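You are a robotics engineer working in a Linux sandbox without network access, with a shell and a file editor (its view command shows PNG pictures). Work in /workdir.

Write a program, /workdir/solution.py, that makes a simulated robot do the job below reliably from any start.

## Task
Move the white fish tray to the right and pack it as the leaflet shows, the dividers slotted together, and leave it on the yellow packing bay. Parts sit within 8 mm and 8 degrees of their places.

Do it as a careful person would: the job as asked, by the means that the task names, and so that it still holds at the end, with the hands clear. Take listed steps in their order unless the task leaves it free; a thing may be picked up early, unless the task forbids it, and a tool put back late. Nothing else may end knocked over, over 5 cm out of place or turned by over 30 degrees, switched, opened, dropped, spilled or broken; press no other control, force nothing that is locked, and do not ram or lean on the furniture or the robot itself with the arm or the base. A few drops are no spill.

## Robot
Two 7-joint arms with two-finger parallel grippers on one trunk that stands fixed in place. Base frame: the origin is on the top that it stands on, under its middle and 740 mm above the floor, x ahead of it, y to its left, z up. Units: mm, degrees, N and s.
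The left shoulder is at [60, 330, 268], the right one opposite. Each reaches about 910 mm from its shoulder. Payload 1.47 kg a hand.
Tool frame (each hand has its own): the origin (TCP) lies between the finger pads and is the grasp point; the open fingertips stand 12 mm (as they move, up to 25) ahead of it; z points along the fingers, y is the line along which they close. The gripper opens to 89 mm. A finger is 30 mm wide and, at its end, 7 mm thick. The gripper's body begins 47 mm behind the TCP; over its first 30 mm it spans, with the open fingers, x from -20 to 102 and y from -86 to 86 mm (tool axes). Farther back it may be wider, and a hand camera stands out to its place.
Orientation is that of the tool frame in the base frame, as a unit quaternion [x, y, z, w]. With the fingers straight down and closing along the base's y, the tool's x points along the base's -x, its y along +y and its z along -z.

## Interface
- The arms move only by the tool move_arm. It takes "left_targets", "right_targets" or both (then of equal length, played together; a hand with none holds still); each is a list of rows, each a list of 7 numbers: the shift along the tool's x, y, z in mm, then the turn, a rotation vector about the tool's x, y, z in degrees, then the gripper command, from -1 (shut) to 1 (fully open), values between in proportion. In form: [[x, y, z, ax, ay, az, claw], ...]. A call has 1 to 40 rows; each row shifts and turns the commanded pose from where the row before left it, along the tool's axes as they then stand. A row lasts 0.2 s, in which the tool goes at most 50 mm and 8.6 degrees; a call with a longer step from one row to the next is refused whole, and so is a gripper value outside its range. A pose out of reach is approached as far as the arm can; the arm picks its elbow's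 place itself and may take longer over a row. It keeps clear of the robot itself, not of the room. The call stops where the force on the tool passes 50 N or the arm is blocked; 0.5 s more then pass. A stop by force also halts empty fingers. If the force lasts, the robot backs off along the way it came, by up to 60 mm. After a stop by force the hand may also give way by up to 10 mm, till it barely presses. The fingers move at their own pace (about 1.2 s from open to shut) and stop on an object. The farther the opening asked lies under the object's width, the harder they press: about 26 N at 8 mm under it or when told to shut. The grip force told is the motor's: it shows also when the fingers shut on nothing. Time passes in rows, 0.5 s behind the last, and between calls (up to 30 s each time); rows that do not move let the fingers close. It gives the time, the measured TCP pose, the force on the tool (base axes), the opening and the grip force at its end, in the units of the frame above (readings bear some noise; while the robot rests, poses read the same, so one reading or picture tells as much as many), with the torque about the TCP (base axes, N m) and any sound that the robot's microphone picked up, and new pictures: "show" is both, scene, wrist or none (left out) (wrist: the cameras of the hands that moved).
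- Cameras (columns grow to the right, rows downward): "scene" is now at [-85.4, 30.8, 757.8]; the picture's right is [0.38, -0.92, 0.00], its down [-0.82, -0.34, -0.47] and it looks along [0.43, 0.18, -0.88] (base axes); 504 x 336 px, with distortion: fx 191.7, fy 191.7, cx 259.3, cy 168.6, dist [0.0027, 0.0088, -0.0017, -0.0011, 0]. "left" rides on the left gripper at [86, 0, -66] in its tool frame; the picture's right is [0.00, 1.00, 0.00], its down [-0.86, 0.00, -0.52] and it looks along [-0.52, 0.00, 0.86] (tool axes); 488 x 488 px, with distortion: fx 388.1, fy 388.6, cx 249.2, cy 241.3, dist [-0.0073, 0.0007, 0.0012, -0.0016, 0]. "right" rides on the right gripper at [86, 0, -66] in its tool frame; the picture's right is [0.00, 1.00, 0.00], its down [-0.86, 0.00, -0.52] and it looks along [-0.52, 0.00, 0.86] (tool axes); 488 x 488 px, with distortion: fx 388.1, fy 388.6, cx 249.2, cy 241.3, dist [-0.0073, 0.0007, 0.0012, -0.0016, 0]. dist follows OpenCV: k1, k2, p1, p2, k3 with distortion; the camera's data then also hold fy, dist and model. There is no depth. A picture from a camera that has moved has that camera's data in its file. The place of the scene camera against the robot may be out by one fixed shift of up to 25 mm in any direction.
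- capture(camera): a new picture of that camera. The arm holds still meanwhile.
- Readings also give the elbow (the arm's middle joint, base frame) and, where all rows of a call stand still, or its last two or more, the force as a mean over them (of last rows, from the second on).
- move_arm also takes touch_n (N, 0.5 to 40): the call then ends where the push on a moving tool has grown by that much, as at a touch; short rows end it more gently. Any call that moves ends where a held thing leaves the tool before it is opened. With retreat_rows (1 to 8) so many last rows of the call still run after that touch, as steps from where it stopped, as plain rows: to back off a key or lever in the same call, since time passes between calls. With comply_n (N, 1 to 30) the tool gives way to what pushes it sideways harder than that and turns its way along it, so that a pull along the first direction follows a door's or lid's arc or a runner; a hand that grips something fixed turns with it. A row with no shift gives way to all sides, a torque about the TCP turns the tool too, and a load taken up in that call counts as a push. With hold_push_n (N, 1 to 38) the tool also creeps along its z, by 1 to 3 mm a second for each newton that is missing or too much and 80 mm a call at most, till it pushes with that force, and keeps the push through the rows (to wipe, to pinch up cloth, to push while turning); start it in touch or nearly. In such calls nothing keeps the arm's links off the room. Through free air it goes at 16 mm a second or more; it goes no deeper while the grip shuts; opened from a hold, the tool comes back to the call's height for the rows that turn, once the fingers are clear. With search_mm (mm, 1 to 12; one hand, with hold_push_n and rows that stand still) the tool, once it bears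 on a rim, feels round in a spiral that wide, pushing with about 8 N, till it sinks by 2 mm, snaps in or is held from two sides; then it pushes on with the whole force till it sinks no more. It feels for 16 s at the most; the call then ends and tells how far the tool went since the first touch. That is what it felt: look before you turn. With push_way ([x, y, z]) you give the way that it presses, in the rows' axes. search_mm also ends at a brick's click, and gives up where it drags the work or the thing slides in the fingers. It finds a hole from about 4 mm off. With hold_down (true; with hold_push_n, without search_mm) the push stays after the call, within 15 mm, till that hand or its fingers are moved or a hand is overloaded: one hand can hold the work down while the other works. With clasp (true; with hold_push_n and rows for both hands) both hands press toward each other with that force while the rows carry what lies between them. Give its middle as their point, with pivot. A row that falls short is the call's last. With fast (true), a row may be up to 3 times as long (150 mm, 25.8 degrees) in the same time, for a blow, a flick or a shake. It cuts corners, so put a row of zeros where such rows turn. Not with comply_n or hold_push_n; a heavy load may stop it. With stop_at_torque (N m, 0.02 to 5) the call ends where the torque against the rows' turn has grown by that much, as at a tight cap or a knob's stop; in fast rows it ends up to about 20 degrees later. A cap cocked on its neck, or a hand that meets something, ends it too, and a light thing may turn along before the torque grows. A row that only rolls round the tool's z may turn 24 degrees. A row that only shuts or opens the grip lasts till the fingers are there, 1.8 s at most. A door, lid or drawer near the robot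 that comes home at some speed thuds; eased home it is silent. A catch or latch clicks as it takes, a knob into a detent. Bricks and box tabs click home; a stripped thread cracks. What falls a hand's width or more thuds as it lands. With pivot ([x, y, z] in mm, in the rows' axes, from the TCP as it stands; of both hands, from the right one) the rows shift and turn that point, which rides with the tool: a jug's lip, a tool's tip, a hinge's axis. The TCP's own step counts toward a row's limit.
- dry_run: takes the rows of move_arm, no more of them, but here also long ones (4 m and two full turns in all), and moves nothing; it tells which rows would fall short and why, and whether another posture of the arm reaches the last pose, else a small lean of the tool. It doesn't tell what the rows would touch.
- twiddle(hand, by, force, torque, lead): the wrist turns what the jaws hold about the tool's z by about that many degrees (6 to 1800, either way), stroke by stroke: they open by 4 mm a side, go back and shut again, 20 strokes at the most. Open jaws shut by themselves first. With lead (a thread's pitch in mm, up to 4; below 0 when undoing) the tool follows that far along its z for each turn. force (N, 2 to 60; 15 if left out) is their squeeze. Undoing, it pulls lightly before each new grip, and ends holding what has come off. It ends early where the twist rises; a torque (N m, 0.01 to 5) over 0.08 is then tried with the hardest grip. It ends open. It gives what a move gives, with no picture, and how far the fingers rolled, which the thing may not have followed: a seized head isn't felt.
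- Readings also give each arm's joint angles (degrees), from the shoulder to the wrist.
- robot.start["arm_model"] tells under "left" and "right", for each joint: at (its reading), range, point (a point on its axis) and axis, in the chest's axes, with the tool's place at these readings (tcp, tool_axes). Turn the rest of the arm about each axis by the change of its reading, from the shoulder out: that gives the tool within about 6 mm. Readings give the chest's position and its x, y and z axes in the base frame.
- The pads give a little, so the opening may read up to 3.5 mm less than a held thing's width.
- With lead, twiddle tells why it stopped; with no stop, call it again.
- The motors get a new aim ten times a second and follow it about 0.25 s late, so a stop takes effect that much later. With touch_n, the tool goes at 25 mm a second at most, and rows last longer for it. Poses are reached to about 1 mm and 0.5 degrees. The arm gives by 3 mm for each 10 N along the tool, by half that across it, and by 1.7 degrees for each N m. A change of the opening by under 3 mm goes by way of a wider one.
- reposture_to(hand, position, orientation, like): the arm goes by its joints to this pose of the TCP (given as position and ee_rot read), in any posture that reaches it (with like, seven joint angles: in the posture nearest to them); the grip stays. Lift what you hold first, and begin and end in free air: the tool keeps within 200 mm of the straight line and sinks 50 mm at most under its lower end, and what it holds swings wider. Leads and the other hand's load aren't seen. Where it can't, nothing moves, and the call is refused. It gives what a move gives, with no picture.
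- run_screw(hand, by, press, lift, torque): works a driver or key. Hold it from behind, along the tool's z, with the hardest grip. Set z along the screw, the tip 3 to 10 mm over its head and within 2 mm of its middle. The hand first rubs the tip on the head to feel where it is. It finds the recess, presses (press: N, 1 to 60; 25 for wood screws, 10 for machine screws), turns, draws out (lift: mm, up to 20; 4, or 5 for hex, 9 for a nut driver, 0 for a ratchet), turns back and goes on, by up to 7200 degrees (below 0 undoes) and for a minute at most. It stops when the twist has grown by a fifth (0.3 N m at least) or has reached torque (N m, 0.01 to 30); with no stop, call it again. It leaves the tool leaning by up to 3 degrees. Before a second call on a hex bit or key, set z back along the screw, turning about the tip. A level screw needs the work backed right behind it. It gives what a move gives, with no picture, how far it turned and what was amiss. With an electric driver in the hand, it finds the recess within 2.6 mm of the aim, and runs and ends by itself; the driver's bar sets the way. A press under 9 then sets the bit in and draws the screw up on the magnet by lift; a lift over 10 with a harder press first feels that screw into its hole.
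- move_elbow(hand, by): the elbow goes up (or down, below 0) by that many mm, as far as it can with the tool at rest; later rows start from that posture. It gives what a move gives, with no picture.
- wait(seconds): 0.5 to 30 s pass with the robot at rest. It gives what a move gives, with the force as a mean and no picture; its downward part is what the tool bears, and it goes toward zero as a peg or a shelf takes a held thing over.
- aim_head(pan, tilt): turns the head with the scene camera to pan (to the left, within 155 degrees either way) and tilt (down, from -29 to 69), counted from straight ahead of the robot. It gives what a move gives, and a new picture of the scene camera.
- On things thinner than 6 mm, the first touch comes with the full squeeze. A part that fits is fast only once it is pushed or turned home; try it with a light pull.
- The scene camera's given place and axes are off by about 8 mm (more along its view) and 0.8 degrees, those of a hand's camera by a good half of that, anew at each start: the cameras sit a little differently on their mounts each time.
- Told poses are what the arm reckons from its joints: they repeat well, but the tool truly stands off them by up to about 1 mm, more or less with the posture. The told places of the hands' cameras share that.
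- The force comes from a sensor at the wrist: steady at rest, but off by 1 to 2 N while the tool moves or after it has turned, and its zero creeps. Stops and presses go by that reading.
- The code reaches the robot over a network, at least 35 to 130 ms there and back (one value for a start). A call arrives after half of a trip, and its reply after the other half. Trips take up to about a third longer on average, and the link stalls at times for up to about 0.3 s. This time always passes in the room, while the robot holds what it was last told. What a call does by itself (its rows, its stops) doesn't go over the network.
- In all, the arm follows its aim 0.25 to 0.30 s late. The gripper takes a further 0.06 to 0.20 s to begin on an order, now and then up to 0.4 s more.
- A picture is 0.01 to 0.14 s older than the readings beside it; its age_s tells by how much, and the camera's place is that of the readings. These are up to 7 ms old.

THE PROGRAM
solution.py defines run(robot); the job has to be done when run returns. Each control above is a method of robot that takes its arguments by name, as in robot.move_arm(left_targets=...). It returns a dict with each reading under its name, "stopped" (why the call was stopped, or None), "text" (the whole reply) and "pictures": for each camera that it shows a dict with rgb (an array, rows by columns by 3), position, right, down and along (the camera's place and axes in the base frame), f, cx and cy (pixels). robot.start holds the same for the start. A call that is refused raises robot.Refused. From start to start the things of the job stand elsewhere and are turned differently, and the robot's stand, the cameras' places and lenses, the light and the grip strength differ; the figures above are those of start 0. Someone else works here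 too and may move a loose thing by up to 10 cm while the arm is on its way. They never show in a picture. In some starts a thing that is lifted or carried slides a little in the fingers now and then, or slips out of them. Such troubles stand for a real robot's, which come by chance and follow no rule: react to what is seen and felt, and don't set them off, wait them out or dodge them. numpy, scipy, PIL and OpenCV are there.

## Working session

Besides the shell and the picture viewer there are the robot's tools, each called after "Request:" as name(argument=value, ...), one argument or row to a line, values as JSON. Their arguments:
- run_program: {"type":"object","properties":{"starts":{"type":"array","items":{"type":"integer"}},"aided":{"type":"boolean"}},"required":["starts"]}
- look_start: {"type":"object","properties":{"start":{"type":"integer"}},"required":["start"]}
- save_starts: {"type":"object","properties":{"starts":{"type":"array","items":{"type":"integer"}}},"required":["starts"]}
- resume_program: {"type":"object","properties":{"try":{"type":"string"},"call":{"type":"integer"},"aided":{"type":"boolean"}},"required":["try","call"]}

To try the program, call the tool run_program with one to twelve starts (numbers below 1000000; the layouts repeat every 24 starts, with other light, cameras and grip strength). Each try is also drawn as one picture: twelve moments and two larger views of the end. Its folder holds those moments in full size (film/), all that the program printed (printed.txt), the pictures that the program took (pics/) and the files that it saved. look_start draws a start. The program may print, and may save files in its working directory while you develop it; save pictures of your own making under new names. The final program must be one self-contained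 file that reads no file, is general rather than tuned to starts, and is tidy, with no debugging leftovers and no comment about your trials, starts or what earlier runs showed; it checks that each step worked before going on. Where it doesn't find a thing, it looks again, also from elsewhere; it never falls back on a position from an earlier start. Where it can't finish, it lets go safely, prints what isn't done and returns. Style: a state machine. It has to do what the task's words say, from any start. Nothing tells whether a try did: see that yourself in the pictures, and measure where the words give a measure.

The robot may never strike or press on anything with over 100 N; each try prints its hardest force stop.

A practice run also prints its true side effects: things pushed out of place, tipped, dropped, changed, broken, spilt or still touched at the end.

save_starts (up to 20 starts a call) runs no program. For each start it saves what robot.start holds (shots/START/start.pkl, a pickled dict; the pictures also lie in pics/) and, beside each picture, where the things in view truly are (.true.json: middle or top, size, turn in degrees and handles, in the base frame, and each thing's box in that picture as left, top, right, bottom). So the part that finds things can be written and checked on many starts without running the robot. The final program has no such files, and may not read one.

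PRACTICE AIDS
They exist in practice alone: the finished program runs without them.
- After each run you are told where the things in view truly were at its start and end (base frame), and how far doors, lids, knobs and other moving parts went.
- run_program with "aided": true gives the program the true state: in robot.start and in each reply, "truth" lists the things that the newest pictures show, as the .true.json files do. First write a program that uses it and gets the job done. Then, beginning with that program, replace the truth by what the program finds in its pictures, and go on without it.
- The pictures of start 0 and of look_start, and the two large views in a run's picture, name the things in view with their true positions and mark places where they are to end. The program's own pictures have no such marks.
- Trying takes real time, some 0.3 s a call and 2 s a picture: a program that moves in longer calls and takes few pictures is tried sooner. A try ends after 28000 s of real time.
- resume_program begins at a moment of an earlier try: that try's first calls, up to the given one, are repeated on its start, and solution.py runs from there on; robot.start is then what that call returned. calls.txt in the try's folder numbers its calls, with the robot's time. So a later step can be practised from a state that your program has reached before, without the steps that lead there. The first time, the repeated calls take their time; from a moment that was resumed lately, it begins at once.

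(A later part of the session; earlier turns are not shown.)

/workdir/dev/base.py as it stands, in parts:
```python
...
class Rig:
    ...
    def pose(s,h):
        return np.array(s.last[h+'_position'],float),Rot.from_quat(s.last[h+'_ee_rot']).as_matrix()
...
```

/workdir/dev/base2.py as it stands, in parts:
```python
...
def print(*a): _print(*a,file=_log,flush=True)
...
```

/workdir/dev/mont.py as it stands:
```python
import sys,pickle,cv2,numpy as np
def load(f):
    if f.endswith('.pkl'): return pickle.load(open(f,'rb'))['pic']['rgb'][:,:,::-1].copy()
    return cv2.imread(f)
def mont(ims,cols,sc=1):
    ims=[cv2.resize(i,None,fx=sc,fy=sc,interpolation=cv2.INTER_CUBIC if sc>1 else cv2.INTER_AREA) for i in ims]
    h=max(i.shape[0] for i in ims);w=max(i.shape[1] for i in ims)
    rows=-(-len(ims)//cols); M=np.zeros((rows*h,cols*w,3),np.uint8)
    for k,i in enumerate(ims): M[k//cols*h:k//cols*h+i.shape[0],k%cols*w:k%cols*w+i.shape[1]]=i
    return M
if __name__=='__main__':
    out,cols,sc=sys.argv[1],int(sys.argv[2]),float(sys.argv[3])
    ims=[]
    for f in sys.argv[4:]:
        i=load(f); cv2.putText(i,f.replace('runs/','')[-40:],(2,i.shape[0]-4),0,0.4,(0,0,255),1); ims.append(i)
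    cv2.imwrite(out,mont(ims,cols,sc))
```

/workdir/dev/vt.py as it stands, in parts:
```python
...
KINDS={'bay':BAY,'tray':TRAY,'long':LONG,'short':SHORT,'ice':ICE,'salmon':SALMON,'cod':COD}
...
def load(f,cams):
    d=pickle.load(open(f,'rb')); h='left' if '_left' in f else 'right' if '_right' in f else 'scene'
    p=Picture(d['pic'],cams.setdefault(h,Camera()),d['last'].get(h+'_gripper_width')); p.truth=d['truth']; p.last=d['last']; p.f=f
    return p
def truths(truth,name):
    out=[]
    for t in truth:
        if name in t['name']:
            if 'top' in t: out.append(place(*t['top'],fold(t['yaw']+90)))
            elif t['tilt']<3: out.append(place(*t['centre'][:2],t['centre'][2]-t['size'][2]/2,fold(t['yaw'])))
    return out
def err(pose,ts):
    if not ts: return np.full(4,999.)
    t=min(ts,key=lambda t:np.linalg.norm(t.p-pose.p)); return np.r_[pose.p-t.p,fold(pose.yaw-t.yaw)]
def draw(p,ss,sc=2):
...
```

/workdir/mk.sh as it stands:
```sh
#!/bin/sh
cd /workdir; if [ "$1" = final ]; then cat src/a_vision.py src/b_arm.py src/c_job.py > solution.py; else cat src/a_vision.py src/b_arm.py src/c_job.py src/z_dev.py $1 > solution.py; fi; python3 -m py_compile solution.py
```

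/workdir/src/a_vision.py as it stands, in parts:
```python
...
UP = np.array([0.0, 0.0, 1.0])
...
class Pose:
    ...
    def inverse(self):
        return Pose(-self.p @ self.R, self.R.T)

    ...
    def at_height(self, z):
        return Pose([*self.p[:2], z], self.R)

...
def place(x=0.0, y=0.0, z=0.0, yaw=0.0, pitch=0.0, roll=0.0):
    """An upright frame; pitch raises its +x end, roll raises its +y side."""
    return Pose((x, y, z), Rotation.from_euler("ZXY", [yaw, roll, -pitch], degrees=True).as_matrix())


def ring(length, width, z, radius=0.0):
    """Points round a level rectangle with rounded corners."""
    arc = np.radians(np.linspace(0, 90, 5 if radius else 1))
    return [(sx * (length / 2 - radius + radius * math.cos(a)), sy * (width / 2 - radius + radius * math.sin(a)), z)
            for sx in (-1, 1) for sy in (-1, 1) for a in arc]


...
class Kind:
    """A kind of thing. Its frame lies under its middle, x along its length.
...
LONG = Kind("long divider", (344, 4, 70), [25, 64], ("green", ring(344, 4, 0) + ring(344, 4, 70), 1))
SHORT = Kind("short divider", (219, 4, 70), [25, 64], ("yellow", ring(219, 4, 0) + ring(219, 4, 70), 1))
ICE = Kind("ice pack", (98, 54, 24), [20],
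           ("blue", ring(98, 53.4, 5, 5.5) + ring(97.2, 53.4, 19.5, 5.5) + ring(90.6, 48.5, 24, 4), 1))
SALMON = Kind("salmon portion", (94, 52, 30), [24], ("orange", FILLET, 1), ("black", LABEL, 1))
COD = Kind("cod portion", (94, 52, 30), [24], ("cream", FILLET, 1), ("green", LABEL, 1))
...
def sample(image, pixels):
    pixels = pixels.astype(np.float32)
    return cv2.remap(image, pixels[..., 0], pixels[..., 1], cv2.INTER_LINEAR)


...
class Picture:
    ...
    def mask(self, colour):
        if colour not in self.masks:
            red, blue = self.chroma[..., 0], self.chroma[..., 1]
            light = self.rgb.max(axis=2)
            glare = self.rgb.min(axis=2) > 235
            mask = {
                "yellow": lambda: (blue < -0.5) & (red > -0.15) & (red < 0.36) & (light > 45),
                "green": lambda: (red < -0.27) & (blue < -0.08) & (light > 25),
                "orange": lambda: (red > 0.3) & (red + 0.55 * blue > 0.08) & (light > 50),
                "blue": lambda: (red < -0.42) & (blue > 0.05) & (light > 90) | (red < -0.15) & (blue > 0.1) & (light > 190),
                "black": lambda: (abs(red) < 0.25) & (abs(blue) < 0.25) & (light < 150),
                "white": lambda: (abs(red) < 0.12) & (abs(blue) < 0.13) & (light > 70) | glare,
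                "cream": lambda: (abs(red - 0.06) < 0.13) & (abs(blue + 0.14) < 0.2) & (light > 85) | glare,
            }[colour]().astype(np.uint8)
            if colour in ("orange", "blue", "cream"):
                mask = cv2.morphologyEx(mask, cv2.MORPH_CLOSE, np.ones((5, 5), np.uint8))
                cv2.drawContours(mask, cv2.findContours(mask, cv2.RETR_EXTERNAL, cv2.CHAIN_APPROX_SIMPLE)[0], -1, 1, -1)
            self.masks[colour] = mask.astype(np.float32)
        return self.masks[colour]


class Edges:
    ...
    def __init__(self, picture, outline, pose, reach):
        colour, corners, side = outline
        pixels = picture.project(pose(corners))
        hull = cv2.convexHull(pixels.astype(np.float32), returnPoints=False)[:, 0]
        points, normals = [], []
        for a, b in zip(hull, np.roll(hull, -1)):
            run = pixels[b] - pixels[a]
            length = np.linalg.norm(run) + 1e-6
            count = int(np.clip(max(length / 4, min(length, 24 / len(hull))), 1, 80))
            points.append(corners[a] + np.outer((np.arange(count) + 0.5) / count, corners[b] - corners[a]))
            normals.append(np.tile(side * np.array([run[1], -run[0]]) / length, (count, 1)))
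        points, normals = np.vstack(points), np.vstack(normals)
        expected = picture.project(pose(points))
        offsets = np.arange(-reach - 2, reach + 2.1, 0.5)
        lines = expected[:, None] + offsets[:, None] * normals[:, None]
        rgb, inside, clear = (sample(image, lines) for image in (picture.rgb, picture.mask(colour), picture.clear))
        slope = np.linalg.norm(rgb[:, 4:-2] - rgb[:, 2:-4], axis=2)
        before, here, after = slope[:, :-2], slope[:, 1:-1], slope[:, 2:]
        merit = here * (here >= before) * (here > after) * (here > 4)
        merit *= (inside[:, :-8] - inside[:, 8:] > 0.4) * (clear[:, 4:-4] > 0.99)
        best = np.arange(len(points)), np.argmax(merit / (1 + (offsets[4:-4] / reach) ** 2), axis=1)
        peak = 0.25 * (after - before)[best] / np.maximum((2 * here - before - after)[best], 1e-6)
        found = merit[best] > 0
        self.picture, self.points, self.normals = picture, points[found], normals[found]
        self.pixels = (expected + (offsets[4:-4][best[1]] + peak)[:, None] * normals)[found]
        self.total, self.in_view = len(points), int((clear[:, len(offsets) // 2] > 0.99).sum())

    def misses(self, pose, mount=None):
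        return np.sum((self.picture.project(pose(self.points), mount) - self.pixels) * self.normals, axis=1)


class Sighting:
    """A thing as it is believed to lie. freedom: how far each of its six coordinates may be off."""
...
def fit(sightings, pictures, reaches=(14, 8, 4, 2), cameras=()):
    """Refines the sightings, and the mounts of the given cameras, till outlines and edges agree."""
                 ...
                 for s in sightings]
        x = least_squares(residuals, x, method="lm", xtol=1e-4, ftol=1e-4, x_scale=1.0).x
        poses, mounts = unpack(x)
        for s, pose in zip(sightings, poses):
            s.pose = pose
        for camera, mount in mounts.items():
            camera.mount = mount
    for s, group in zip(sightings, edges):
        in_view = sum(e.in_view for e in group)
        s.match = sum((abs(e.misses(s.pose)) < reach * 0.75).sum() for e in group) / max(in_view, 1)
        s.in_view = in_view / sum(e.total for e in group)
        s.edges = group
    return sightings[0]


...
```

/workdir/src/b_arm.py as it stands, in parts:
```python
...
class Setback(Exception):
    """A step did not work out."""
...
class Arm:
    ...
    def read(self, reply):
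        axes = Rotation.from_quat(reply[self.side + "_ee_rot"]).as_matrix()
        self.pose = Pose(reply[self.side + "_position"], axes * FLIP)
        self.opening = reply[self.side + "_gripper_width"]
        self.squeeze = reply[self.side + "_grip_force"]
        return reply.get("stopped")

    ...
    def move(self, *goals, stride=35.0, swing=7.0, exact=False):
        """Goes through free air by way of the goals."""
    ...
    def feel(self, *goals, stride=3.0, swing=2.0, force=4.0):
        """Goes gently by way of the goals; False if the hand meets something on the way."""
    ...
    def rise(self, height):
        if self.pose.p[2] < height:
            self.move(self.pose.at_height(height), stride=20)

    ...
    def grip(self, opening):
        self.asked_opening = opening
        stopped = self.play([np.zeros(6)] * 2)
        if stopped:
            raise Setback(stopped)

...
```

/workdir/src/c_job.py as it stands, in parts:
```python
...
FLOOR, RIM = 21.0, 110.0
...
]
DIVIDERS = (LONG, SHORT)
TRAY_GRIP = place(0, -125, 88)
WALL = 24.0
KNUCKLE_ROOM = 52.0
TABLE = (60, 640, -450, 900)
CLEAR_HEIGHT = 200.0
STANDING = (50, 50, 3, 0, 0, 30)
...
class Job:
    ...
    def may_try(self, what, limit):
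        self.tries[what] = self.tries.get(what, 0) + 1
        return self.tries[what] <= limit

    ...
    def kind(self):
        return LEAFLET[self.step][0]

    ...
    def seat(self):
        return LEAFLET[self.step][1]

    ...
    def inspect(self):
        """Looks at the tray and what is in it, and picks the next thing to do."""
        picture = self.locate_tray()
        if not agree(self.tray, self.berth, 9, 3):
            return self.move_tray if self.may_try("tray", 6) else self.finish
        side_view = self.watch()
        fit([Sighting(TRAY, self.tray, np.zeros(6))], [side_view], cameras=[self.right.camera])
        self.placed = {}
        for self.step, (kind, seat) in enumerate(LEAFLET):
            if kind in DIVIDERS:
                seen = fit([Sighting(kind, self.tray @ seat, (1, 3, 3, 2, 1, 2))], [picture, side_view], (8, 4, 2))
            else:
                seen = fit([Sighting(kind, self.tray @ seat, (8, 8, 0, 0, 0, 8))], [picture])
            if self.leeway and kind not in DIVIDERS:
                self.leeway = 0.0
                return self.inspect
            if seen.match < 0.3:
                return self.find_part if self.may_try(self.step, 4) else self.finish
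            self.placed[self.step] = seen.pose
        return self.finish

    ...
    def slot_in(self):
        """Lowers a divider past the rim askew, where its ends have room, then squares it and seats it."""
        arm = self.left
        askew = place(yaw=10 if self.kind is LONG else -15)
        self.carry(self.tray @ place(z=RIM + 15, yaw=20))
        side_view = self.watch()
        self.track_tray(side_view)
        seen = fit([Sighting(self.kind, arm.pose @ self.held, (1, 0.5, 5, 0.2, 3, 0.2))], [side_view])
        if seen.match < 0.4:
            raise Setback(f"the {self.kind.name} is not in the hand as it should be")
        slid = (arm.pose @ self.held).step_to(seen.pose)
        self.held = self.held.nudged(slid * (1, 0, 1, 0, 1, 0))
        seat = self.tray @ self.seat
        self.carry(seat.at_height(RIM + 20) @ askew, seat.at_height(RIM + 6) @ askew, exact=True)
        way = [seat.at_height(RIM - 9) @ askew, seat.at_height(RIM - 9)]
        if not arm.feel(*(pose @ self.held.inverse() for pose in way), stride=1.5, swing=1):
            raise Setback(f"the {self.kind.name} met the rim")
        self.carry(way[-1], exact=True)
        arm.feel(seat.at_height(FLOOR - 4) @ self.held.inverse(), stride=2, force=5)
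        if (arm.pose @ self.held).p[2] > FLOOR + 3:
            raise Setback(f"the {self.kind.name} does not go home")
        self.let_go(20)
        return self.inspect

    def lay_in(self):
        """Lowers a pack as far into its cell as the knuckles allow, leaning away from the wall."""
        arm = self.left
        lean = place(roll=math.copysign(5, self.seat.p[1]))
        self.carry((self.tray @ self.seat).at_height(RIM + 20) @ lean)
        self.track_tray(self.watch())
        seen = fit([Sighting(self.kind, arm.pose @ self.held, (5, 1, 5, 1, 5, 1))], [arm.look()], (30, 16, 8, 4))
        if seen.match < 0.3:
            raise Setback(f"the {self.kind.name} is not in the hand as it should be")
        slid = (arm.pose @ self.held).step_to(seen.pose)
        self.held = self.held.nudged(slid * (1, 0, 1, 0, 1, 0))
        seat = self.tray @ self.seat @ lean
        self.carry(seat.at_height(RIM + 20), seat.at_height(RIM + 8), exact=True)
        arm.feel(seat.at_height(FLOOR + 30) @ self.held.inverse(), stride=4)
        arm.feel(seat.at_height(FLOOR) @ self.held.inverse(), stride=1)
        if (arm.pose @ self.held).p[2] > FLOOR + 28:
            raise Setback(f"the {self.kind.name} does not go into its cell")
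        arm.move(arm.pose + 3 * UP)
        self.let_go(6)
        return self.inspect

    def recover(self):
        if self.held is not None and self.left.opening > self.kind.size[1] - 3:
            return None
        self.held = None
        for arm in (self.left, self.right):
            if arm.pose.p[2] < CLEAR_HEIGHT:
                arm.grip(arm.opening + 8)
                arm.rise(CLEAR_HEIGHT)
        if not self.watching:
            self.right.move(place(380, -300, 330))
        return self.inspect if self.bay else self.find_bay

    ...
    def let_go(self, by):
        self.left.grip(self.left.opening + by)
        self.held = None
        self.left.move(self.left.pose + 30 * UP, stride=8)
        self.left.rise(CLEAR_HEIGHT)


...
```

View /workdir/pics/m.png

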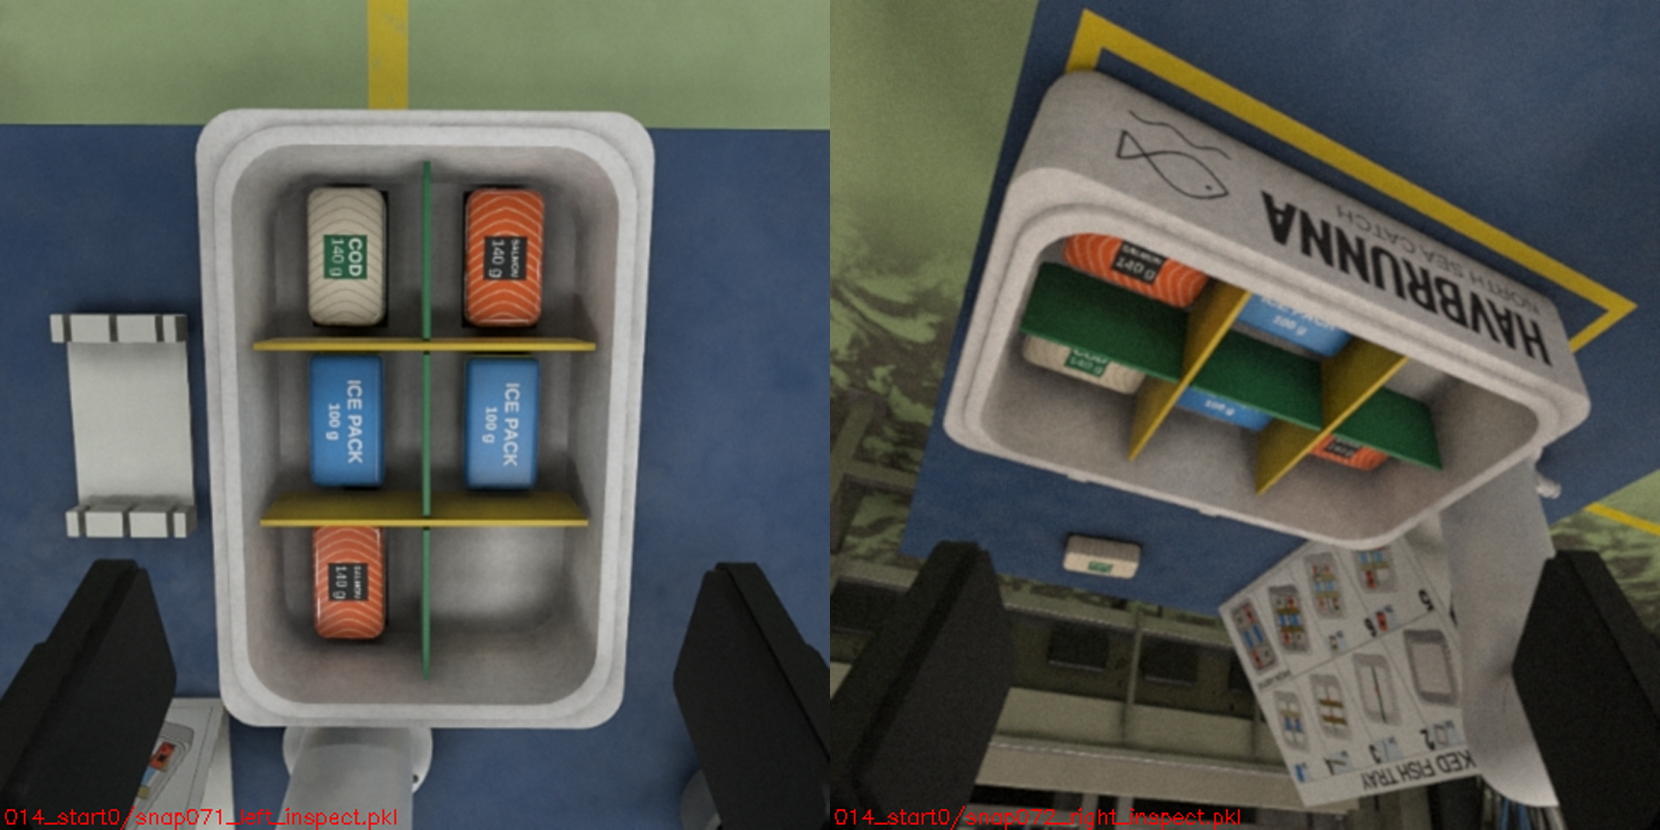

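```bash
cd /workdir; python3 - <<'E'
s=open('src/a_vision.py').read()
s=s.replace('''                mask = cv2.morphologyEx(mask, cv2.MORPH_CLOSE, np.ones((5, 5), np.uint8))
''','''                mask = cv2.morphologyEx(mask, cv2.MORPH_CLOSE, np.ones((5, 5), np.uint8))
''').replace('if colour in ("orange", "blue", "cream"):','if colour == "orange":')
s=s.replace('(blue > 0.05) & (light > 90) | (red < -0.15) & (blue > 0.1) & (light > 190)','(blue > 0.05) & (light > 40) | (red < -0.2) & (blue > 0.1) & (light > 180)')
s=s.replace('''        in_view = sum(e.in_view for e in group)
        s.match = sum((abs(e.misses(s.pose)) < reach * 0.75).sum() for e in group) / max(in_view, 1)
        s.in_view = in_view / sum(e.total for e in group)
        s.edges = group
''','''        counts = np.array([((abs(e.misses(s.pose)) < 0.75 * reach).sum(), e.in_view, e.total) for e in group])
        hits, in_view, total = counts.reshape(-1, len(pictures), 3).sum(axis=1).T
        s.match, s.in_view = np.mean(hits / np.maximum(in_view, 8)), in_view.sum() / total.sum()
''')
open('src/a_vision.py','w').write(s)
s=open('src/c_job.py').read()
s=s.replace('math.copysign(5, self.seat.p[1])','math.copysign(4, self.seat.p[1])')
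s=s.replace('''        arm.feel(seat.at_height(FLOOR + 30) @ self.held.inverse(), stride=4)
        arm.feel(seat.at_height(FLOOR) @ self.held.inverse(), stride=1)
        if (arm.pose @ self.held).p[2] > FLOOR + 28:
            raise Setback(f"the {self.kind.name} does not go into its cell")
        arm.move(arm.pose + 3 * UP)
        self.let_go(6)
''','''        lowest = (seat @ self.held.inverse()).at_height(KNUCKLE_HEIGHT + 3 * (self.seat.p[0] < 0))
        if not arm.feel(lowest):
            if arm.pose.p[2] > lowest.p[2] + 8:
                raise Setback(f"the {self.kind.name} does not go into its cell")
            arm.move(arm.pose + 3 * UP)
        self.let_go(5)
''')
s=s.replace('KNUCKLE_ROOM = 52.0\n','KNUCKLE_ROOM = 52.0\nKNUCKLE_HEIGHT = 72.0\n')
s=s.replace('''            if seen.match < 0.3:
                return self.find_part''','''            if seen.match < 0.25:
                return self.find_part''')
s=s.replace('''        if self.held is not None and self.left.opening > self.kind.size[1] - 3:
            return None
        self.held = None
''','''        if self.held is not None:
            self.left.grip(self.left.asked_opening)
            if self.left.opening > self.kind.size[1] - 2.5:
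                self.left.rise(CLEAR_HEIGHT)
                if not self.may_try(("placing", self.step, self.tries[self.step]), 1):
                    return self.put_back
                return self.slot_in if self.kind in DIVIDERS else self.lay_in
        self.held = None
''')
s=s.replace('''    def recover(self):''','''    def put_back(self):
        """Sets the part down where it came from, to grip it afresh."""
        grasp = self.grasp()
        self.left.move(grasp.at_height(CLEAR_HEIGHT + 10), stride=22, exact=True)
        self.left.feel(grasp)
        self.let_go(12)
        return self.inspect

    def recover(self):''')
open('src/c_job.py','w').write(s)
E
cat > dev/t5.py <<'E'
from vt import *
r='runs/014_start0'; cams={}; load(r+'/snap001_left_find_bay.pkl',cams); cams['left'].mount=np.array([-0.64, -1.45, -0.1, 0.07, 0.08, -0.44])
for f in sorted(glob.glob(r+'/snap*left_inspect.pkl'))[-6:]+sorted(glob.glob(r+'/snap*left_find_part.pkl'))[3:4]:
    p=load(f,cams); print(f)
    for n in ['ice','salmon','cod']:
        for t in truths(p.truth,n):
            s=fit([Sighting(KINDS[n],t+(2,-2,0),(8,8,0,0,0,8))],[p])
            if s.in_view>.5: print('   ',n,err(s.pose,[t]),round(s.match,2),end='')
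    print(' absent', [round(fit([Sighting(k,place(226,220,21),(8,8,0,0,0,8))],[p]).match,2) for k in (ICE,SALMON,COD)])
E
python3 dev/t5.py | sed 's/np.float64//g; s/  */ /g'; ./mk.sh
```

```text
runs/014_start0/snap043_left_inspect.pkl
 ice [-3.15 0.83 0. 0.97] 0.37 absent [(0.0), (0.02), (0.09)]
runs/014_start0/snap049_left_inspect.pkl
 ice [-2.87 2.79 0. -1.29] 0.37 ice [-3.71 -0.87 0. -0.89] 0.54 absent [(0.0), (0.0), (0.09)]
runs/014_start0/snap053_left_inspect.pkl
 ice [-3.39 1.48 0. 1.43] 0.34 ice [-4.02 -1.49 0. 1.46] 0.55 absent [(0.0), (0.0), (0.1)]
runs/014_start0/snap059_left_inspect.pkl
 ice [-3.02 3.49 0. -1.83] 0.43 ice [-3.65 -0.01 0. -0.38] 0.46 salmon [ 0.15 0.48 0. -0.04] 0.81 absent [(0.0), (0.0), (0.1)]
runs/014_start0/snap065_left_inspect.pkl
 ice [-2.97 3.46 0. -0.81] 0.4 ice [-3.5 -1.39 0. 1.86] 0.54 salmon [1.02 0.45 0. 0.11] 0.84 salmon [0.81 0.39 0. 0.47] 0.72 absent [(0.0), (0.0), (0.1)]
runs/014_start0/snap071_left_inspect.pkl
 ice [-3.27 2.64 0. 1.14] 0.34 ice [-3.91 0.18 0. 0.19] 0.54 salmon [0.21 0.77 0. 0.09] 0.85 salmon [0.3 0.27 0. 0.01] 0.67 cod [ 0.13 0.16 0. -0.34] 0.87 absent [(0.0), (0.0), (0.09)]
runs/014_start0/snap039_left_find_part.pkl
 ice [0.74 0.31 0. 0.3 ] 0.9 ice [ 0.26 0.26 0. -0.22] 0.69 salmon [ 1.1 0.87 0. -0.14] 0.83 salmon [ 1.38 -0.21 0. 0.39] 0.77 cod [ 0.62 -0.21 0. 0.57] 0.95 cod [0.59 0.17 0. 0.44] 0.98 absent [(0.0), (0.0), (0.0)]
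```

```bash
cd /workdir; cat > dev/t6.py <<'E'
from vt import *
r='runs/014_start0'; cams={}; load(r+'/snap001_left_find_bay.pkl',cams); cams['left'].mount=np.array([-0.64, -1.45, -0.1, 0.07, 0.08, -0.44])
p=load(r+'/snap071_left_inspect.pkl',cams)
im=draw(p,[Sighting(ICE,t) for t in truths(p.truth,'ice')],5)[950:1550,800:1700]
m=cv2.resize((p.mask('blue')*255).astype(np.uint8),None,fx=5,fy=5,interpolation=0)[950:1550,800:1700]
cv2.imwrite('pics/m.png',np.hstack([im,cv2.cvtColor(m,cv2.COLOR_GRAY2BGR)]))
for x in range(268,284): print(p.rgb[250,x],p.chroma[250,x])
E
python3 dev/t6.py
```

```text
[61.33 61.72 58.76] [-0.02 -0.03]
[53.83 54.16 51.07] [-0.02 -0.03]
[47.72 49.05 46.75] [-0.04 -0.02]
[44.15 48.51 48.66] [-0.1   0.02]
[40.3  50.53 56.39] [-0.22  0.12]
[31.51 51.33 66.2 ] [-0.46  0.26]
[28.76 59.29 84.37] [-0.67  0.35]
[ 34.49  73.37 106.71] [-0.71  0.38]
[ 46.34  89.72 128.26] [-0.63  0.36]
[ 60.39 105.26 145.69] [-0.54  0.33]
[ 73.24 117.6  158.49] [-0.47  0.31]
[ 80.77 124.84 165.89] [-0.43  0.3 ]
[ 83.55 127.61 169.08] [-0.42  0.29]
[ 84.53 129.25 170.8 ] [-0.42  0.29]
[ 85.53 130.65 172.55] [-0.42  0.29]
[ 86.82 131.6  172.92] [-0.41  0.29]
```

View /workdir/pics/m.png

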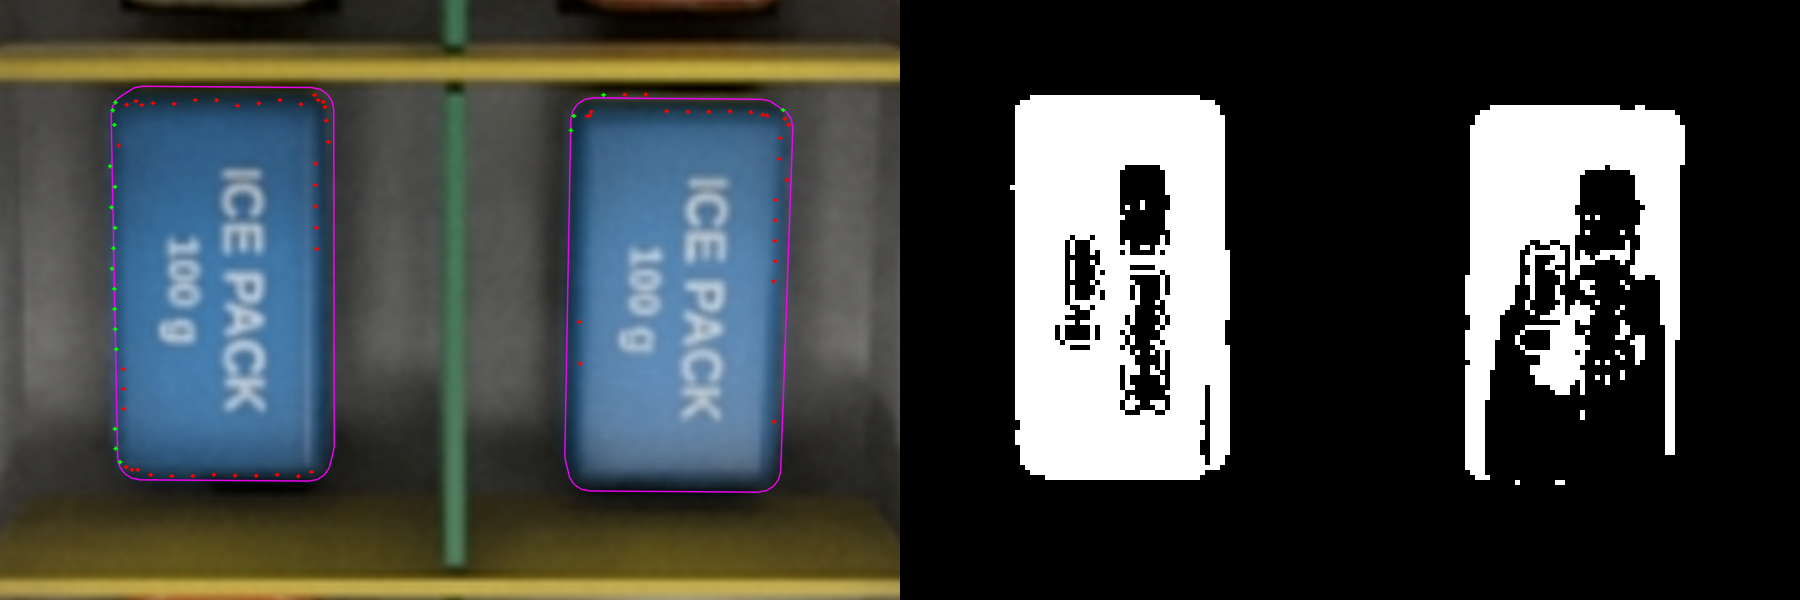

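```bash
cd /workdir; python3 - <<'E'
s=open('src/a_vision.py').read()
s=s.replace('''ICE = Kind("ice pack", (98, 54, 24), [20],
           ("blue", ring(98, 53.4, 5, 5.5) + ring(97.2, 53.4, 19.5, 5.5) + ring(90.6, 48.5, 24, 4), 1))
''','''ICE = Kind("ice pack", (98, 54, 24), [20], ("blue", BRICK, 1))
PACKED_ICE = Kind("ice pack", (98, 54, 24), [20], ("any blue", BRICK, 1))
''').replace('LABEL = ','BRICK = ring(98, 53.4, 5, 5.5) + ring(97.2, 53.4, 19.5, 5.5) + ring(90.6, 48.5, 24, 4)\nLABEL = ')
s=s.replace('''                "black": lambda''','''                "any blue": lambda: (blue - red > 0.3) & (blue > 0.08),
                "black": lambda''')
s=s.replace('''        rgb, inside, clear = (sample(image, lines) for image in (picture.rgb, picture.mask(colour), picture.clear))
        slope = np.linalg.norm(rgb[:, 4:-2] - rgb[:, 2:-4], axis=2)''','''        shades = 100 * picture.chroma if colour == "any blue" else picture.rgb
        shades, inside, clear = (sample(image, lines) for image in (shades, picture.mask(colour), picture.clear))
        slope = np.linalg.norm(shades[:, 4:-2] - shades[:, 2:-4], axis=2)''')
open('src/a_vision.py','w').write(s)
s=open('src/c_job.py').read()
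s=s.replace('Sighting(kind, self.tray @ seat, (8, 8','Sighting(IN_TRAY.get(kind, kind), self.tray @ seat, (8, 8')
s=s.replace('Sighting(self.kind, arm.pose @ self.held, (5, 1','Sighting(IN_TRAY.get(self.kind, self.kind), arm.pose @ self.held, (5, 1')
s=s.replace('DIVIDERS = (LONG, SHORT)\n','DIVIDERS = (LONG, SHORT)\nIN_TRAY = {ICE: PACKED_ICE}\n')
s=s.replace('(1, 0.5, 5, 0.2, 3, 0.2)','(5, 0.5, 5, 0.2, 3, 0.2)')
open('src/c_job.py','w').write(s)
E
sed -i 's/Sighting(KINDS\[n\],t+/Sighting(PACKED_ICE if n=="ice" and t.p[2]>9 else KINDS[n],t+/; s/(ICE,SALMON/(PACKED_ICE,SALMON/' dev/t5.py; python3 dev/t5.py | sed 's/np.float64//g; s/  */ /g' | grep absent; ./mk.sh
cat > dev/judge.py <<'E'
import sys,glob,pickle,re,numpy as np
sys.path[:0]=['/workdir/src']
from a_vision import place
GOAL={'long':[(0,0,56,0)],'short':[(58.4,0,56,90),(-58.4,0,56,90)],'ice':[(0,56.5,33,0),(0,-56.5,33,0)],'salmon':[(116.7,-56.5,36,0),(-116.7,56.5,36,0)],'cod':[(116.7,56.5,36,0),(-116.7,-56.5,36,0)]}
def judge(things):
    t=[t for t in things if 'tray' in t['name']][0]; T=place(*t['centre'][:2],0,(t['yaw']+90)%180-90); out=[]
    for n,gs in GOAL.items():
        for g in gs:
            c=[(np.linalg.norm(T.inverse()(x['centre'])-g[:3]),max(abs((x['yaw']-T.yaw-g[3]+90)%180-90),x.get('tilt',0))) for x in things if n in x['name']]
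            out.append((n,)+min(c,default=(999,0)))
    d=max(o[1] for o in out); a=max(o[2] for o in out)
    return ('OK  ' if d<8 and a<8 else 'FAIL')+f' tray {t["centre"][:2]} {T.yaw:.0f} worst {d:.1f} mm {a:.0f} deg '+' '.join(f'{o[0]}:{o[1]:.0f}/{o[2]:.0f}' for o in out if o[1]>4 or o[2]>4)
if __name__=='__main__':
    for r in sorted(glob.glob(f'/workdir/runs/{sys.argv[1]}_start*'),key=lambda r:int(r.split('start')[-1])):
        f=sorted(glob.glob(r+'/snap*left_inspect.pkl'))
        print(r.split('/')[-1],judge(pickle.load(open(f[-1],'rb'))['truth']) if f else None,'|',open(r+'/printed.txt').read().replace('\n','; ')[:250])
E
```

```text
 ice [-0.38 -0.47 0. 0.1 ] 0.97 absent [(0.0), (0.02), (0.09)]
 ice [-0.52 -0.62 0. 0.07] 0.9 ice [-0.08 -0.2 0. 0.25] 0.96 absent [(0.0), (0.0), (0.09)]
 ice [-0.25 -0.4 0. 0.34] 0.97 ice [-0.66 -0.16 0. -0.33] 0.99 absent [(0.0), (0.0), (0.1)]
 ice [-1.08 0.27 0. -0.05] 1.0 ice [-0.83 0.53 0. -0.07] 0.99 salmon [ 0.15 0.48 0. -0.04] 0.81 absent [(0.0), (0.0), (0.1)]
 ice [0.18 0.28 0. 0.32] 1.0 ice [-0.87 0.6 0. 0.27] 0.99 salmon [1.02 0.45 0. 0.11] 0.84 salmon [0.81 0.39 0. 0.47] 0.72 absent [(0.0), (0.0), (0.1)]
 ice [-1.12 0.42 0. 0.07] 1.0 ice [-0.97 0.74 0. 0.07] 0.99 salmon [0.21 0.77 0. 0.09] 0.85 salmon [0.3 0.27 0. 0.01] 0.67 cod [ 0.13 0.16 0. -0.34] 0.87 absent [(0.0), (0.0), (0.09)]
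 ice [0.74 0.31 0. 0.3 ] 0.9 ice [ 0.26 0.26 0. -0.22] 0.69 salmon [ 1.1 0.87 0. -0.14] 0.83 salmon [ 1.38 -0.21 0. 0.39] 0.77 cod [ 0.62 -0.21 0. 0.57] 0.95 cod [0.59 0.17 0. 0.44] 0.98 absent [(0.0), (0.0), (0.0)]
```

Request:
run_program(
  starts=[1,2,3,4,5,6,8,14],
  aided=true,
)

```text
start 1: the program ran to its end; ended at 440 s after 239 calls; force stops 0; side effects: none; picture: runs/015_start1/film.png
truly, at the start (base frame, mm): yellow packing bay top [315.0, 275.0, 0.0], turned 90.0 degrees; white fish tray middle [288.0, -43.0, 55.0], turned -164.0 degrees; long divider middle [335.0, 471.0, 41.0], turned -180.0 degrees; short divider middle [335.0, 505.0, 41.0], turned -180.0 degrees; short divider middle [335.0, 539.0, 41.0], turned -180.0 degrees; salmon portion middle [451.0, 602.0, 15.0], turned 175.0 degrees; cod portion middle [337.0, 719.0, 15.0], turned 175.0 degrees; small ice pack middle [461.0, 693.0, 12.0], turned 174.0 degrees; salmon portion middle [189.0, 593.0, 15.0], turned -169.0 degrees; cod portion middle [317.0, 635.0, 15.0], turned 177.0 degrees; small ice pack middle [212.0, 726.0, 12.0], turned -175.0 degrees; leaflet middle [1.0, 631.0, 133.0], turned 88.0 degrees
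truly, at the end (base frame, mm): yellow packing bay top [315.0, 275.0, 0.0], turned 90.0 degrees; white fish tray middle [343.0, 277.0, 55.0], turned -180.0 degrees; long divider middle [342.0, 278.0, 56.0], turned 180.0 degrees; short divider middle [401.0, 278.0, 56.0], turned -90.0 degrees; short divider middle [284.0, 278.0, 56.0], turned -90.0 degrees; salmon portion middle [460.0, 221.0, 36.0], turned 179.0 degrees; cod portion middle [225.0, 221.0, 36.0], turned 179.0 degrees; small ice pack middle [343.0, 221.0, 33.0], turned 179.0 degrees; salmon portion middle [226.0, 333.0, 36.0], turned 180.0 degrees; cod portion middle [459.0, 333.0, 36.0], turned -179.0 degrees; small ice pack middle [342.0, 334.0, 33.0], turned -180.0 degrees
slot_in: the short divider does not go home

start 2: the program ran to its end; ended at 456 s after 258 calls; force stops 0; side effects: none; picture: runs/015_start2/film.png
truly, at the start (base frame, mm): yellow packing bay top [365.0, 225.0, 0.0], turned 90.0 degrees; white fish tray middle [290.0, -37.0, 55.0], turned 163.0 degrees; long divider middle [380.0, 395.0, 35.0], turned -179.0 degrees; short divider middle [385.0, 455.0, 41.0], turned -180.0 degrees; short divider middle [385.0, 489.0, 41.0], turned -180.0 degrees; salmon portion middle [533.0, 555.0, 15.0], turned -178.0 degrees; cod portion middle [374.0, 650.0, 15.0], turned 179.0 degrees; small ice pack middle [508.0, 693.0, 12.0], turned 162.0 degrees; salmon portion middle [254.0, 562.0, 15.0], turned -175.0 degrees; cod portion middle [381.0, 563.0, 15.0], turned 177.0 degrees; small ice pack middle [257.0, 685.0, 12.0], turned 178.0 degrees; leaflet middle [69.0, 607.0, 133.0], turned 86.0 degrees
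truly, at the end (base frame, mm): white fish tray middle [366.0, 227.0, 55.0], turned 180.0 degrees; long divider middle [367.0, 226.0, 56.0], turned -180.0 degrees; short divider middle [425.0, 226.0, 56.0], turned -90.0 degrees; short divider middle [308.0, 226.0, 56.0], turned -90.0 degrees; salmon portion middle [481.0, 170.0, 36.0], turned -180.0 degrees; cod portion middle [249.0, 171.0, 36.0], turned 179.0 degrees; small ice pack middle [365.0, 283.0, 33.0], turned 180.0 degrees; salmon portion middle [249.0, 284.0, 36.0], turned -180.0 degrees; cod portion middle [482.0, 282.0, 36.0], turned 178.0 degrees; small ice pack middle [365.0, 169.0, 33.0], turned -180.0 degrees

start 3: the program ran to its end; ended at 408 s after 236 calls; force stops 0; side effects: none; picture: runs/015_start3/film.png
truly, at the start (base frame, mm): yellow packing bay top [315.0, 275.0, 0.0], turned 90.0 degrees; white fish tray middle [301.0, 62.0, 55.0], turned -168.0 degrees; long divider middle [335.0, 471.0, 41.0], turned -180.0 degrees; short divider middle [335.0, 505.0, 41.0], turned -180.0 degrees; short divider middle [335.0, 539.0, 41.0], turned -180.0 degrees; salmon portion middle [485.0, 612.0, 15.0], turned 168.0 degrees; cod portion middle [334.0, 737.0, 15.0], turned 167.0 degrees; small ice pack middle [481.0, 705.0, 12.0], turned 178.0 degrees; salmon portion middle [188.0, 606.0, 15.0], turned 173.0 degrees; cod portion middle [317.0, 606.0, 15.0], turned -179.0 degrees; small ice pack middle [203.0, 714.0, 12.0], turned -143.0 degrees; leaflet middle [1.0, 665.0, 133.0], turned 96.0 degrees
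truly, at the end (base frame, mm): white fish tray middle [342.0, 278.0, 55.0], turned 180.0 degrees; long divider middle [342.0, 277.0, 56.0], turned 180.0 degrees; short divider middle [400.0, 277.0, 56.0], turned -90.0 degrees; short divider middle [284.0, 277.0, 56.0], turned -90.0 degrees; salmon portion middle [457.0, 221.0, 36.0], turned -179.0 degrees; cod portion middle [224.0, 221.0, 36.0], turned -180.0 degrees; small ice pack middle [340.0, 220.0, 33.0], turned 179.0 degrees; salmon portion middle [224.0, 334.0, 36.0], turned -180.0 degrees; cod portion middle [458.0, 336.0, 36.0], turned 180.0 degrees; small ice pack middle [340.0, 333.0, 33.0], turned -179.0 degrees

start 4: the program ran to its end; ended at 454 s after 271 calls; force stops 0; side effects: none; picture: runs/015_start4/film.png
truly, at the start (base frame, mm): yellow packing bay top [315.0, 275.0, 0.0], turned 90.0 degrees; white fish tray middle [335.0, 68.0, 55.0], turned 178.0 degrees; long divider middle [341.0, 452.0, 35.0], turned -179.0 degrees; short divider middle [335.0, 505.0, 41.0], turned -180.0 degrees; short divider middle [335.0, 539.0, 41.0], turned -180.0 degrees; salmon portion middle [460.0, 605.0, 15.0], turned 177.0 degrees; cod portion middle [339.0, 735.0, 15.0], turned -167.0 degrees; small ice pack middle [481.0, 724.0, 12.0], turned 159.0 degrees; salmon portion middle [191.0, 609.0, 15.0], turned -179.0 degrees; cod portion middle [325.0, 625.0, 15.0], turned -177.0 degrees; small ice pack middle [195.0, 719.0, 12.0], turned -160.0 degrees; leaflet middle [2.0, 664.0, 133.0], turned 97.0 degrees
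truly, at the end (base frame, mm): white fish tray middle [343.0, 276.0, 55.0], turned -180.0 degrees; long divider middle [343.0, 276.0, 56.0], turned -180.0 degrees; short divider middle [401.0, 276.0, 56.0], turned -90.0 degrees; short divider middle [284.0, 275.0, 56.0], turned -90.0 degrees; salmon portion middle [461.0, 220.0, 36.0], turned -179.0 degrees; cod portion middle [225.0, 218.0, 36.0], turned 179.0 degrees; small ice pack middle [343.0, 332.0, 33.0], turned 180.0 degrees; salmon portion middle [224.0, 330.0, 36.0], turned -180.0 degrees; cod portion middle [459.0, 332.0, 36.0], turned -179.0 degrees; small ice pack middle [344.0, 219.0, 33.0], turned 180.0 degrees
pick: the fingers met something beside the long divider

start 5: the program ran to its end; ended at 638 s after 327 calls; force stops 0; side effects: none; picture: runs/015_start5/film.png
truly, at the start (base frame, mm): yellow packing bay top [365.0, 275.0, 0.0], turned 90.0 degrees; white fish tray middle [336.0, -58.0, 55.0], turned -164.0 degrees; long divider middle [385.0, 471.0, 41.0], turned -180.0 degrees; short divider middle [385.0, 505.0, 41.0], turned -180.0 degrees; short divider middle [385.0, 539.0, 41.0], turned -180.0 degrees; salmon portion middle [515.0, 614.0, 15.0], turned -177.0 degrees; cod portion middle [372.0, 726.0, 15.0], turned 171.0 degrees; small ice pack middle [528.0, 722.0, 12.0], turned 155.0 degrees; salmon portion middle [233.0, 610.0, 15.0], turned -180.0 degrees; cod portion middle [361.0, 602.0, 15.0], turned 180.0 degrees; small ice pack middle [230.0, 731.0, 12.0], turned 170.0 degrees; leaflet middle [40.0, 638.0, 133.0], turned 94.0 degrees
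truly, at the end (base frame, mm): yellow packing bay top [365.0, 275.0, 0.0], turned 90.0 degrees; white fish tray middle [366.0, 277.0, 55.0], turned 180.0 degrees; long divider middle [365.0, 315.0, 23.0], turned -180.0 degrees; short divider middle [308.0, 275.0, 60.0], turned -90.0 degrees; short divider middle [425.0, 277.0, 60.0], turned -90.0 degrees; salmon portion middle [483.0, 220.0, 36.0], turned -180.0 degrees; cod portion middle [249.0, 220.0, 36.0], turned 179.0 degrees; small ice pack middle [366.0, 221.0, 33.0], turned 180.0 degrees; salmon portion middle [250.0, 333.0, 40.0], turned -179.0 degrees; cod portion middle [483.0, 332.0, 40.0], turned -180.0 degrees; small ice pack middle [366.0, 334.0, 37.0], turned -180.0 degrees
slot_in: the short divider does not go home
slot_in: the short divider does not go home
slot_in: the short divider does not go home
slot_in: the short divider does not go home
slot_in: the short divider does not go home

start 6: the program ran to its end; ended at 470 s after 278 calls; force stops 0; side effects: none; picture: runs/015_start6/film.png
truly, at the start (base frame, mm): yellow packing bay top [315.0, 275.0, 0.0], turned 90.0 degrees; white fish tray middle [272.0, 78.0, 55.0], turned -176.0 degrees; long divider middle [333.0, 449.0, 35.0], turned -176.0 degrees; short divider middle [335.0, 505.0, 41.0], turned -180.0 degrees; short divider middle [335.0, 539.0, 41.0], turned -180.0 degrees; salmon portion middle [480.0, 596.0, 15.0], turned 168.0 degrees; cod portion middle [323.0, 720.0, 15.0], turned -178.0 degrees; small ice pack middle [479.0, 701.0, 12.0], turned 154.0 degrees; salmon portion middle [203.0, 606.0, 15.0], turned -178.0 degrees; cod portion middle [321.0, 599.0, 15.0], turned -177.0 degrees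; small ice pack middle [203.0, 729.0, 12.0], turned -180.0 degrees; leaflet middle [9.0, 614.0, 133.0], turned 85.0 degrees
truly, at the end (base frame, mm): white fish tray middle [341.0, 276.0, 55.0], turned 180.0 degrees; long divider middle [342.0, 276.0, 56.0], turned 180.0 degrees; short divider middle [401.0, 276.0, 56.0], turned -90.0 degrees; short divider middle [283.0, 276.0, 56.0], turned -90.0 degrees; salmon portion middle [458.0, 219.0, 36.0], turned -179.0 degrees; cod portion middle [458.0, 333.0, 36.0], turned 179.0 degrees; small ice pack middle [340.0, 220.0, 33.0], turned 179.0 degrees; salmon portion middle [224.0, 333.0, 36.0], turned -179.0 degrees; cod portion middle [225.0, 220.0, 36.0], turned 179.0 degrees; small ice pack middle [341.0, 333.0, 33.0], turned -179.0 degrees
pick: the fingers met something beside the long divider

start 8: the program ran to its end; ended at 444 s after 265 calls; force stops 0; side effects: none; picture: runs/015_start8/film.png
truly, at the start (base frame, mm): yellow packing bay top [365.0, 225.0, 0.0], turned 90.0 degrees; white fish tray middle [262.0, -82.0, 55.0], turned -179.0 degrees; long divider middle [416.0, 398.0, 35.0], turned -173.0 degrees; short divider middle [385.0, 455.0, 41.0], turned -180.0 degrees; short divider middle [385.0, 489.0, 41.0], turned -180.0 degrees; salmon portion middle [509.0, 547.0, 15.0], turned 172.0 degrees; cod portion middle [392.0, 656.0, 15.0], turned -180.0 degrees; small ice pack middle [535.0, 642.0, 12.0], turned 169.0 degrees; salmon portion middle [249.0, 544.0, 15.0], turned -168.0 degrees; cod portion middle [391.0, 577.0, 15.0], turned 179.0 degrees; small ice pack middle [251.0, 631.0, 12.0], turned 179.0 degrees; leaflet middle [45.0, 617.0, 133.0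], turned 85.0 degrees
truly, at the end (base frame, mm): yellow packing bay top [365.0, 225.0, 0.0], turned 90.0 degrees; white fish tray middle [365.0, 226.0, 55.0], turned -180.0 degrees; long divider middle [366.0, 226.0, 56.0], turned 180.0 degrees; short divider middle [424.0, 226.0, 56.0], turned -90.0 degrees; short divider middle [307.0, 227.0, 56.0], turned -90.0 degrees; salmon portion middle [481.0, 171.0, 36.0], turned 179.0 degrees; cod portion middle [249.0, 171.0, 36.0], turned -180.0 degrees; small ice pack middle [366.0, 283.0, 33.0], turned -180.0 degrees; salmon portion middle [248.0, 283.0, 36.0], turned -180.0 degrees; cod portion middle [482.0, 282.0, 36.0], turned -179.0 degrees; small ice pack middle [364.0, 170.0, 33.0], turned 180.0 degrees

start 14: the program ran to its end; ended at 449 s after 253 calls; force stops 0; side effects: none; picture: runs/015_start14/film.png
truly, at the start (base frame, mm): yellow packing bay top [365.0, 225.0, 0.0], turned 90.0 degrees; white fish tray middle [320.0, -47.0, 55.0], turned 161.0 degrees; long divider middle [385.0, 421.0, 41.0], turned -180.0 degrees; short divider middle [385.0, 455.0, 41.0], turned -180.0 degrees; short divider middle [385.0, 489.0, 41.0], turned -180.0 degrees; salmon portion middle [511.0, 561.0, 15.0], turned 176.0 degrees; cod portion middle [383.0, 676.0, 15.0], turned -147.0 degrees; small ice pack middle [530.0, 672.0, 12.0], turned 168.0 degrees; salmon portion middle [253.0, 552.0, 15.0], turned -178.0 degrees; cod portion middle [380.0, 560.0, 15.0], turned -177.0 degrees; small ice pack middle [248.0, 644.0, 12.0], turned 174.0 degrees; leaflet middle [62.0, 615.0, 133.0], turned 84.0 degrees
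truly, at the end (base frame, mm): yellow packing bay top [365.0, 225.0, 0.0], turned 90.0 degrees; white fish tray middle [365.0, 226.0, 55.0], turned -180.0 degrees; long divider middle [365.0, 224.0, 56.0], turned -180.0 degrees; short divider middle [423.0, 225.0, 56.0], turned -90.0 degrees; short divider middle [306.0, 224.0, 56.0], turned -90.0 degrees; salmon portion middle [482.0, 169.0, 36.0], turned -180.0 degrees; cod portion middle [247.0, 169.0, 36.0], turned 179.0 degrees; small ice pack middle [364.0, 170.0, 33.0], turned 180.0 degrees; salmon portion middle [248.0, 281.0, 36.0], turned -178.0 degrees; cod portion middle [481.0, 283.0, 36.0], turned -179.0 degrees; small ice pack middle [364.0, 281.0, 33.0], turned -179.0 degrees
pick: stopped in row 6 (left hand): the held thing left the tool; the commanded pose is now the measured one
```

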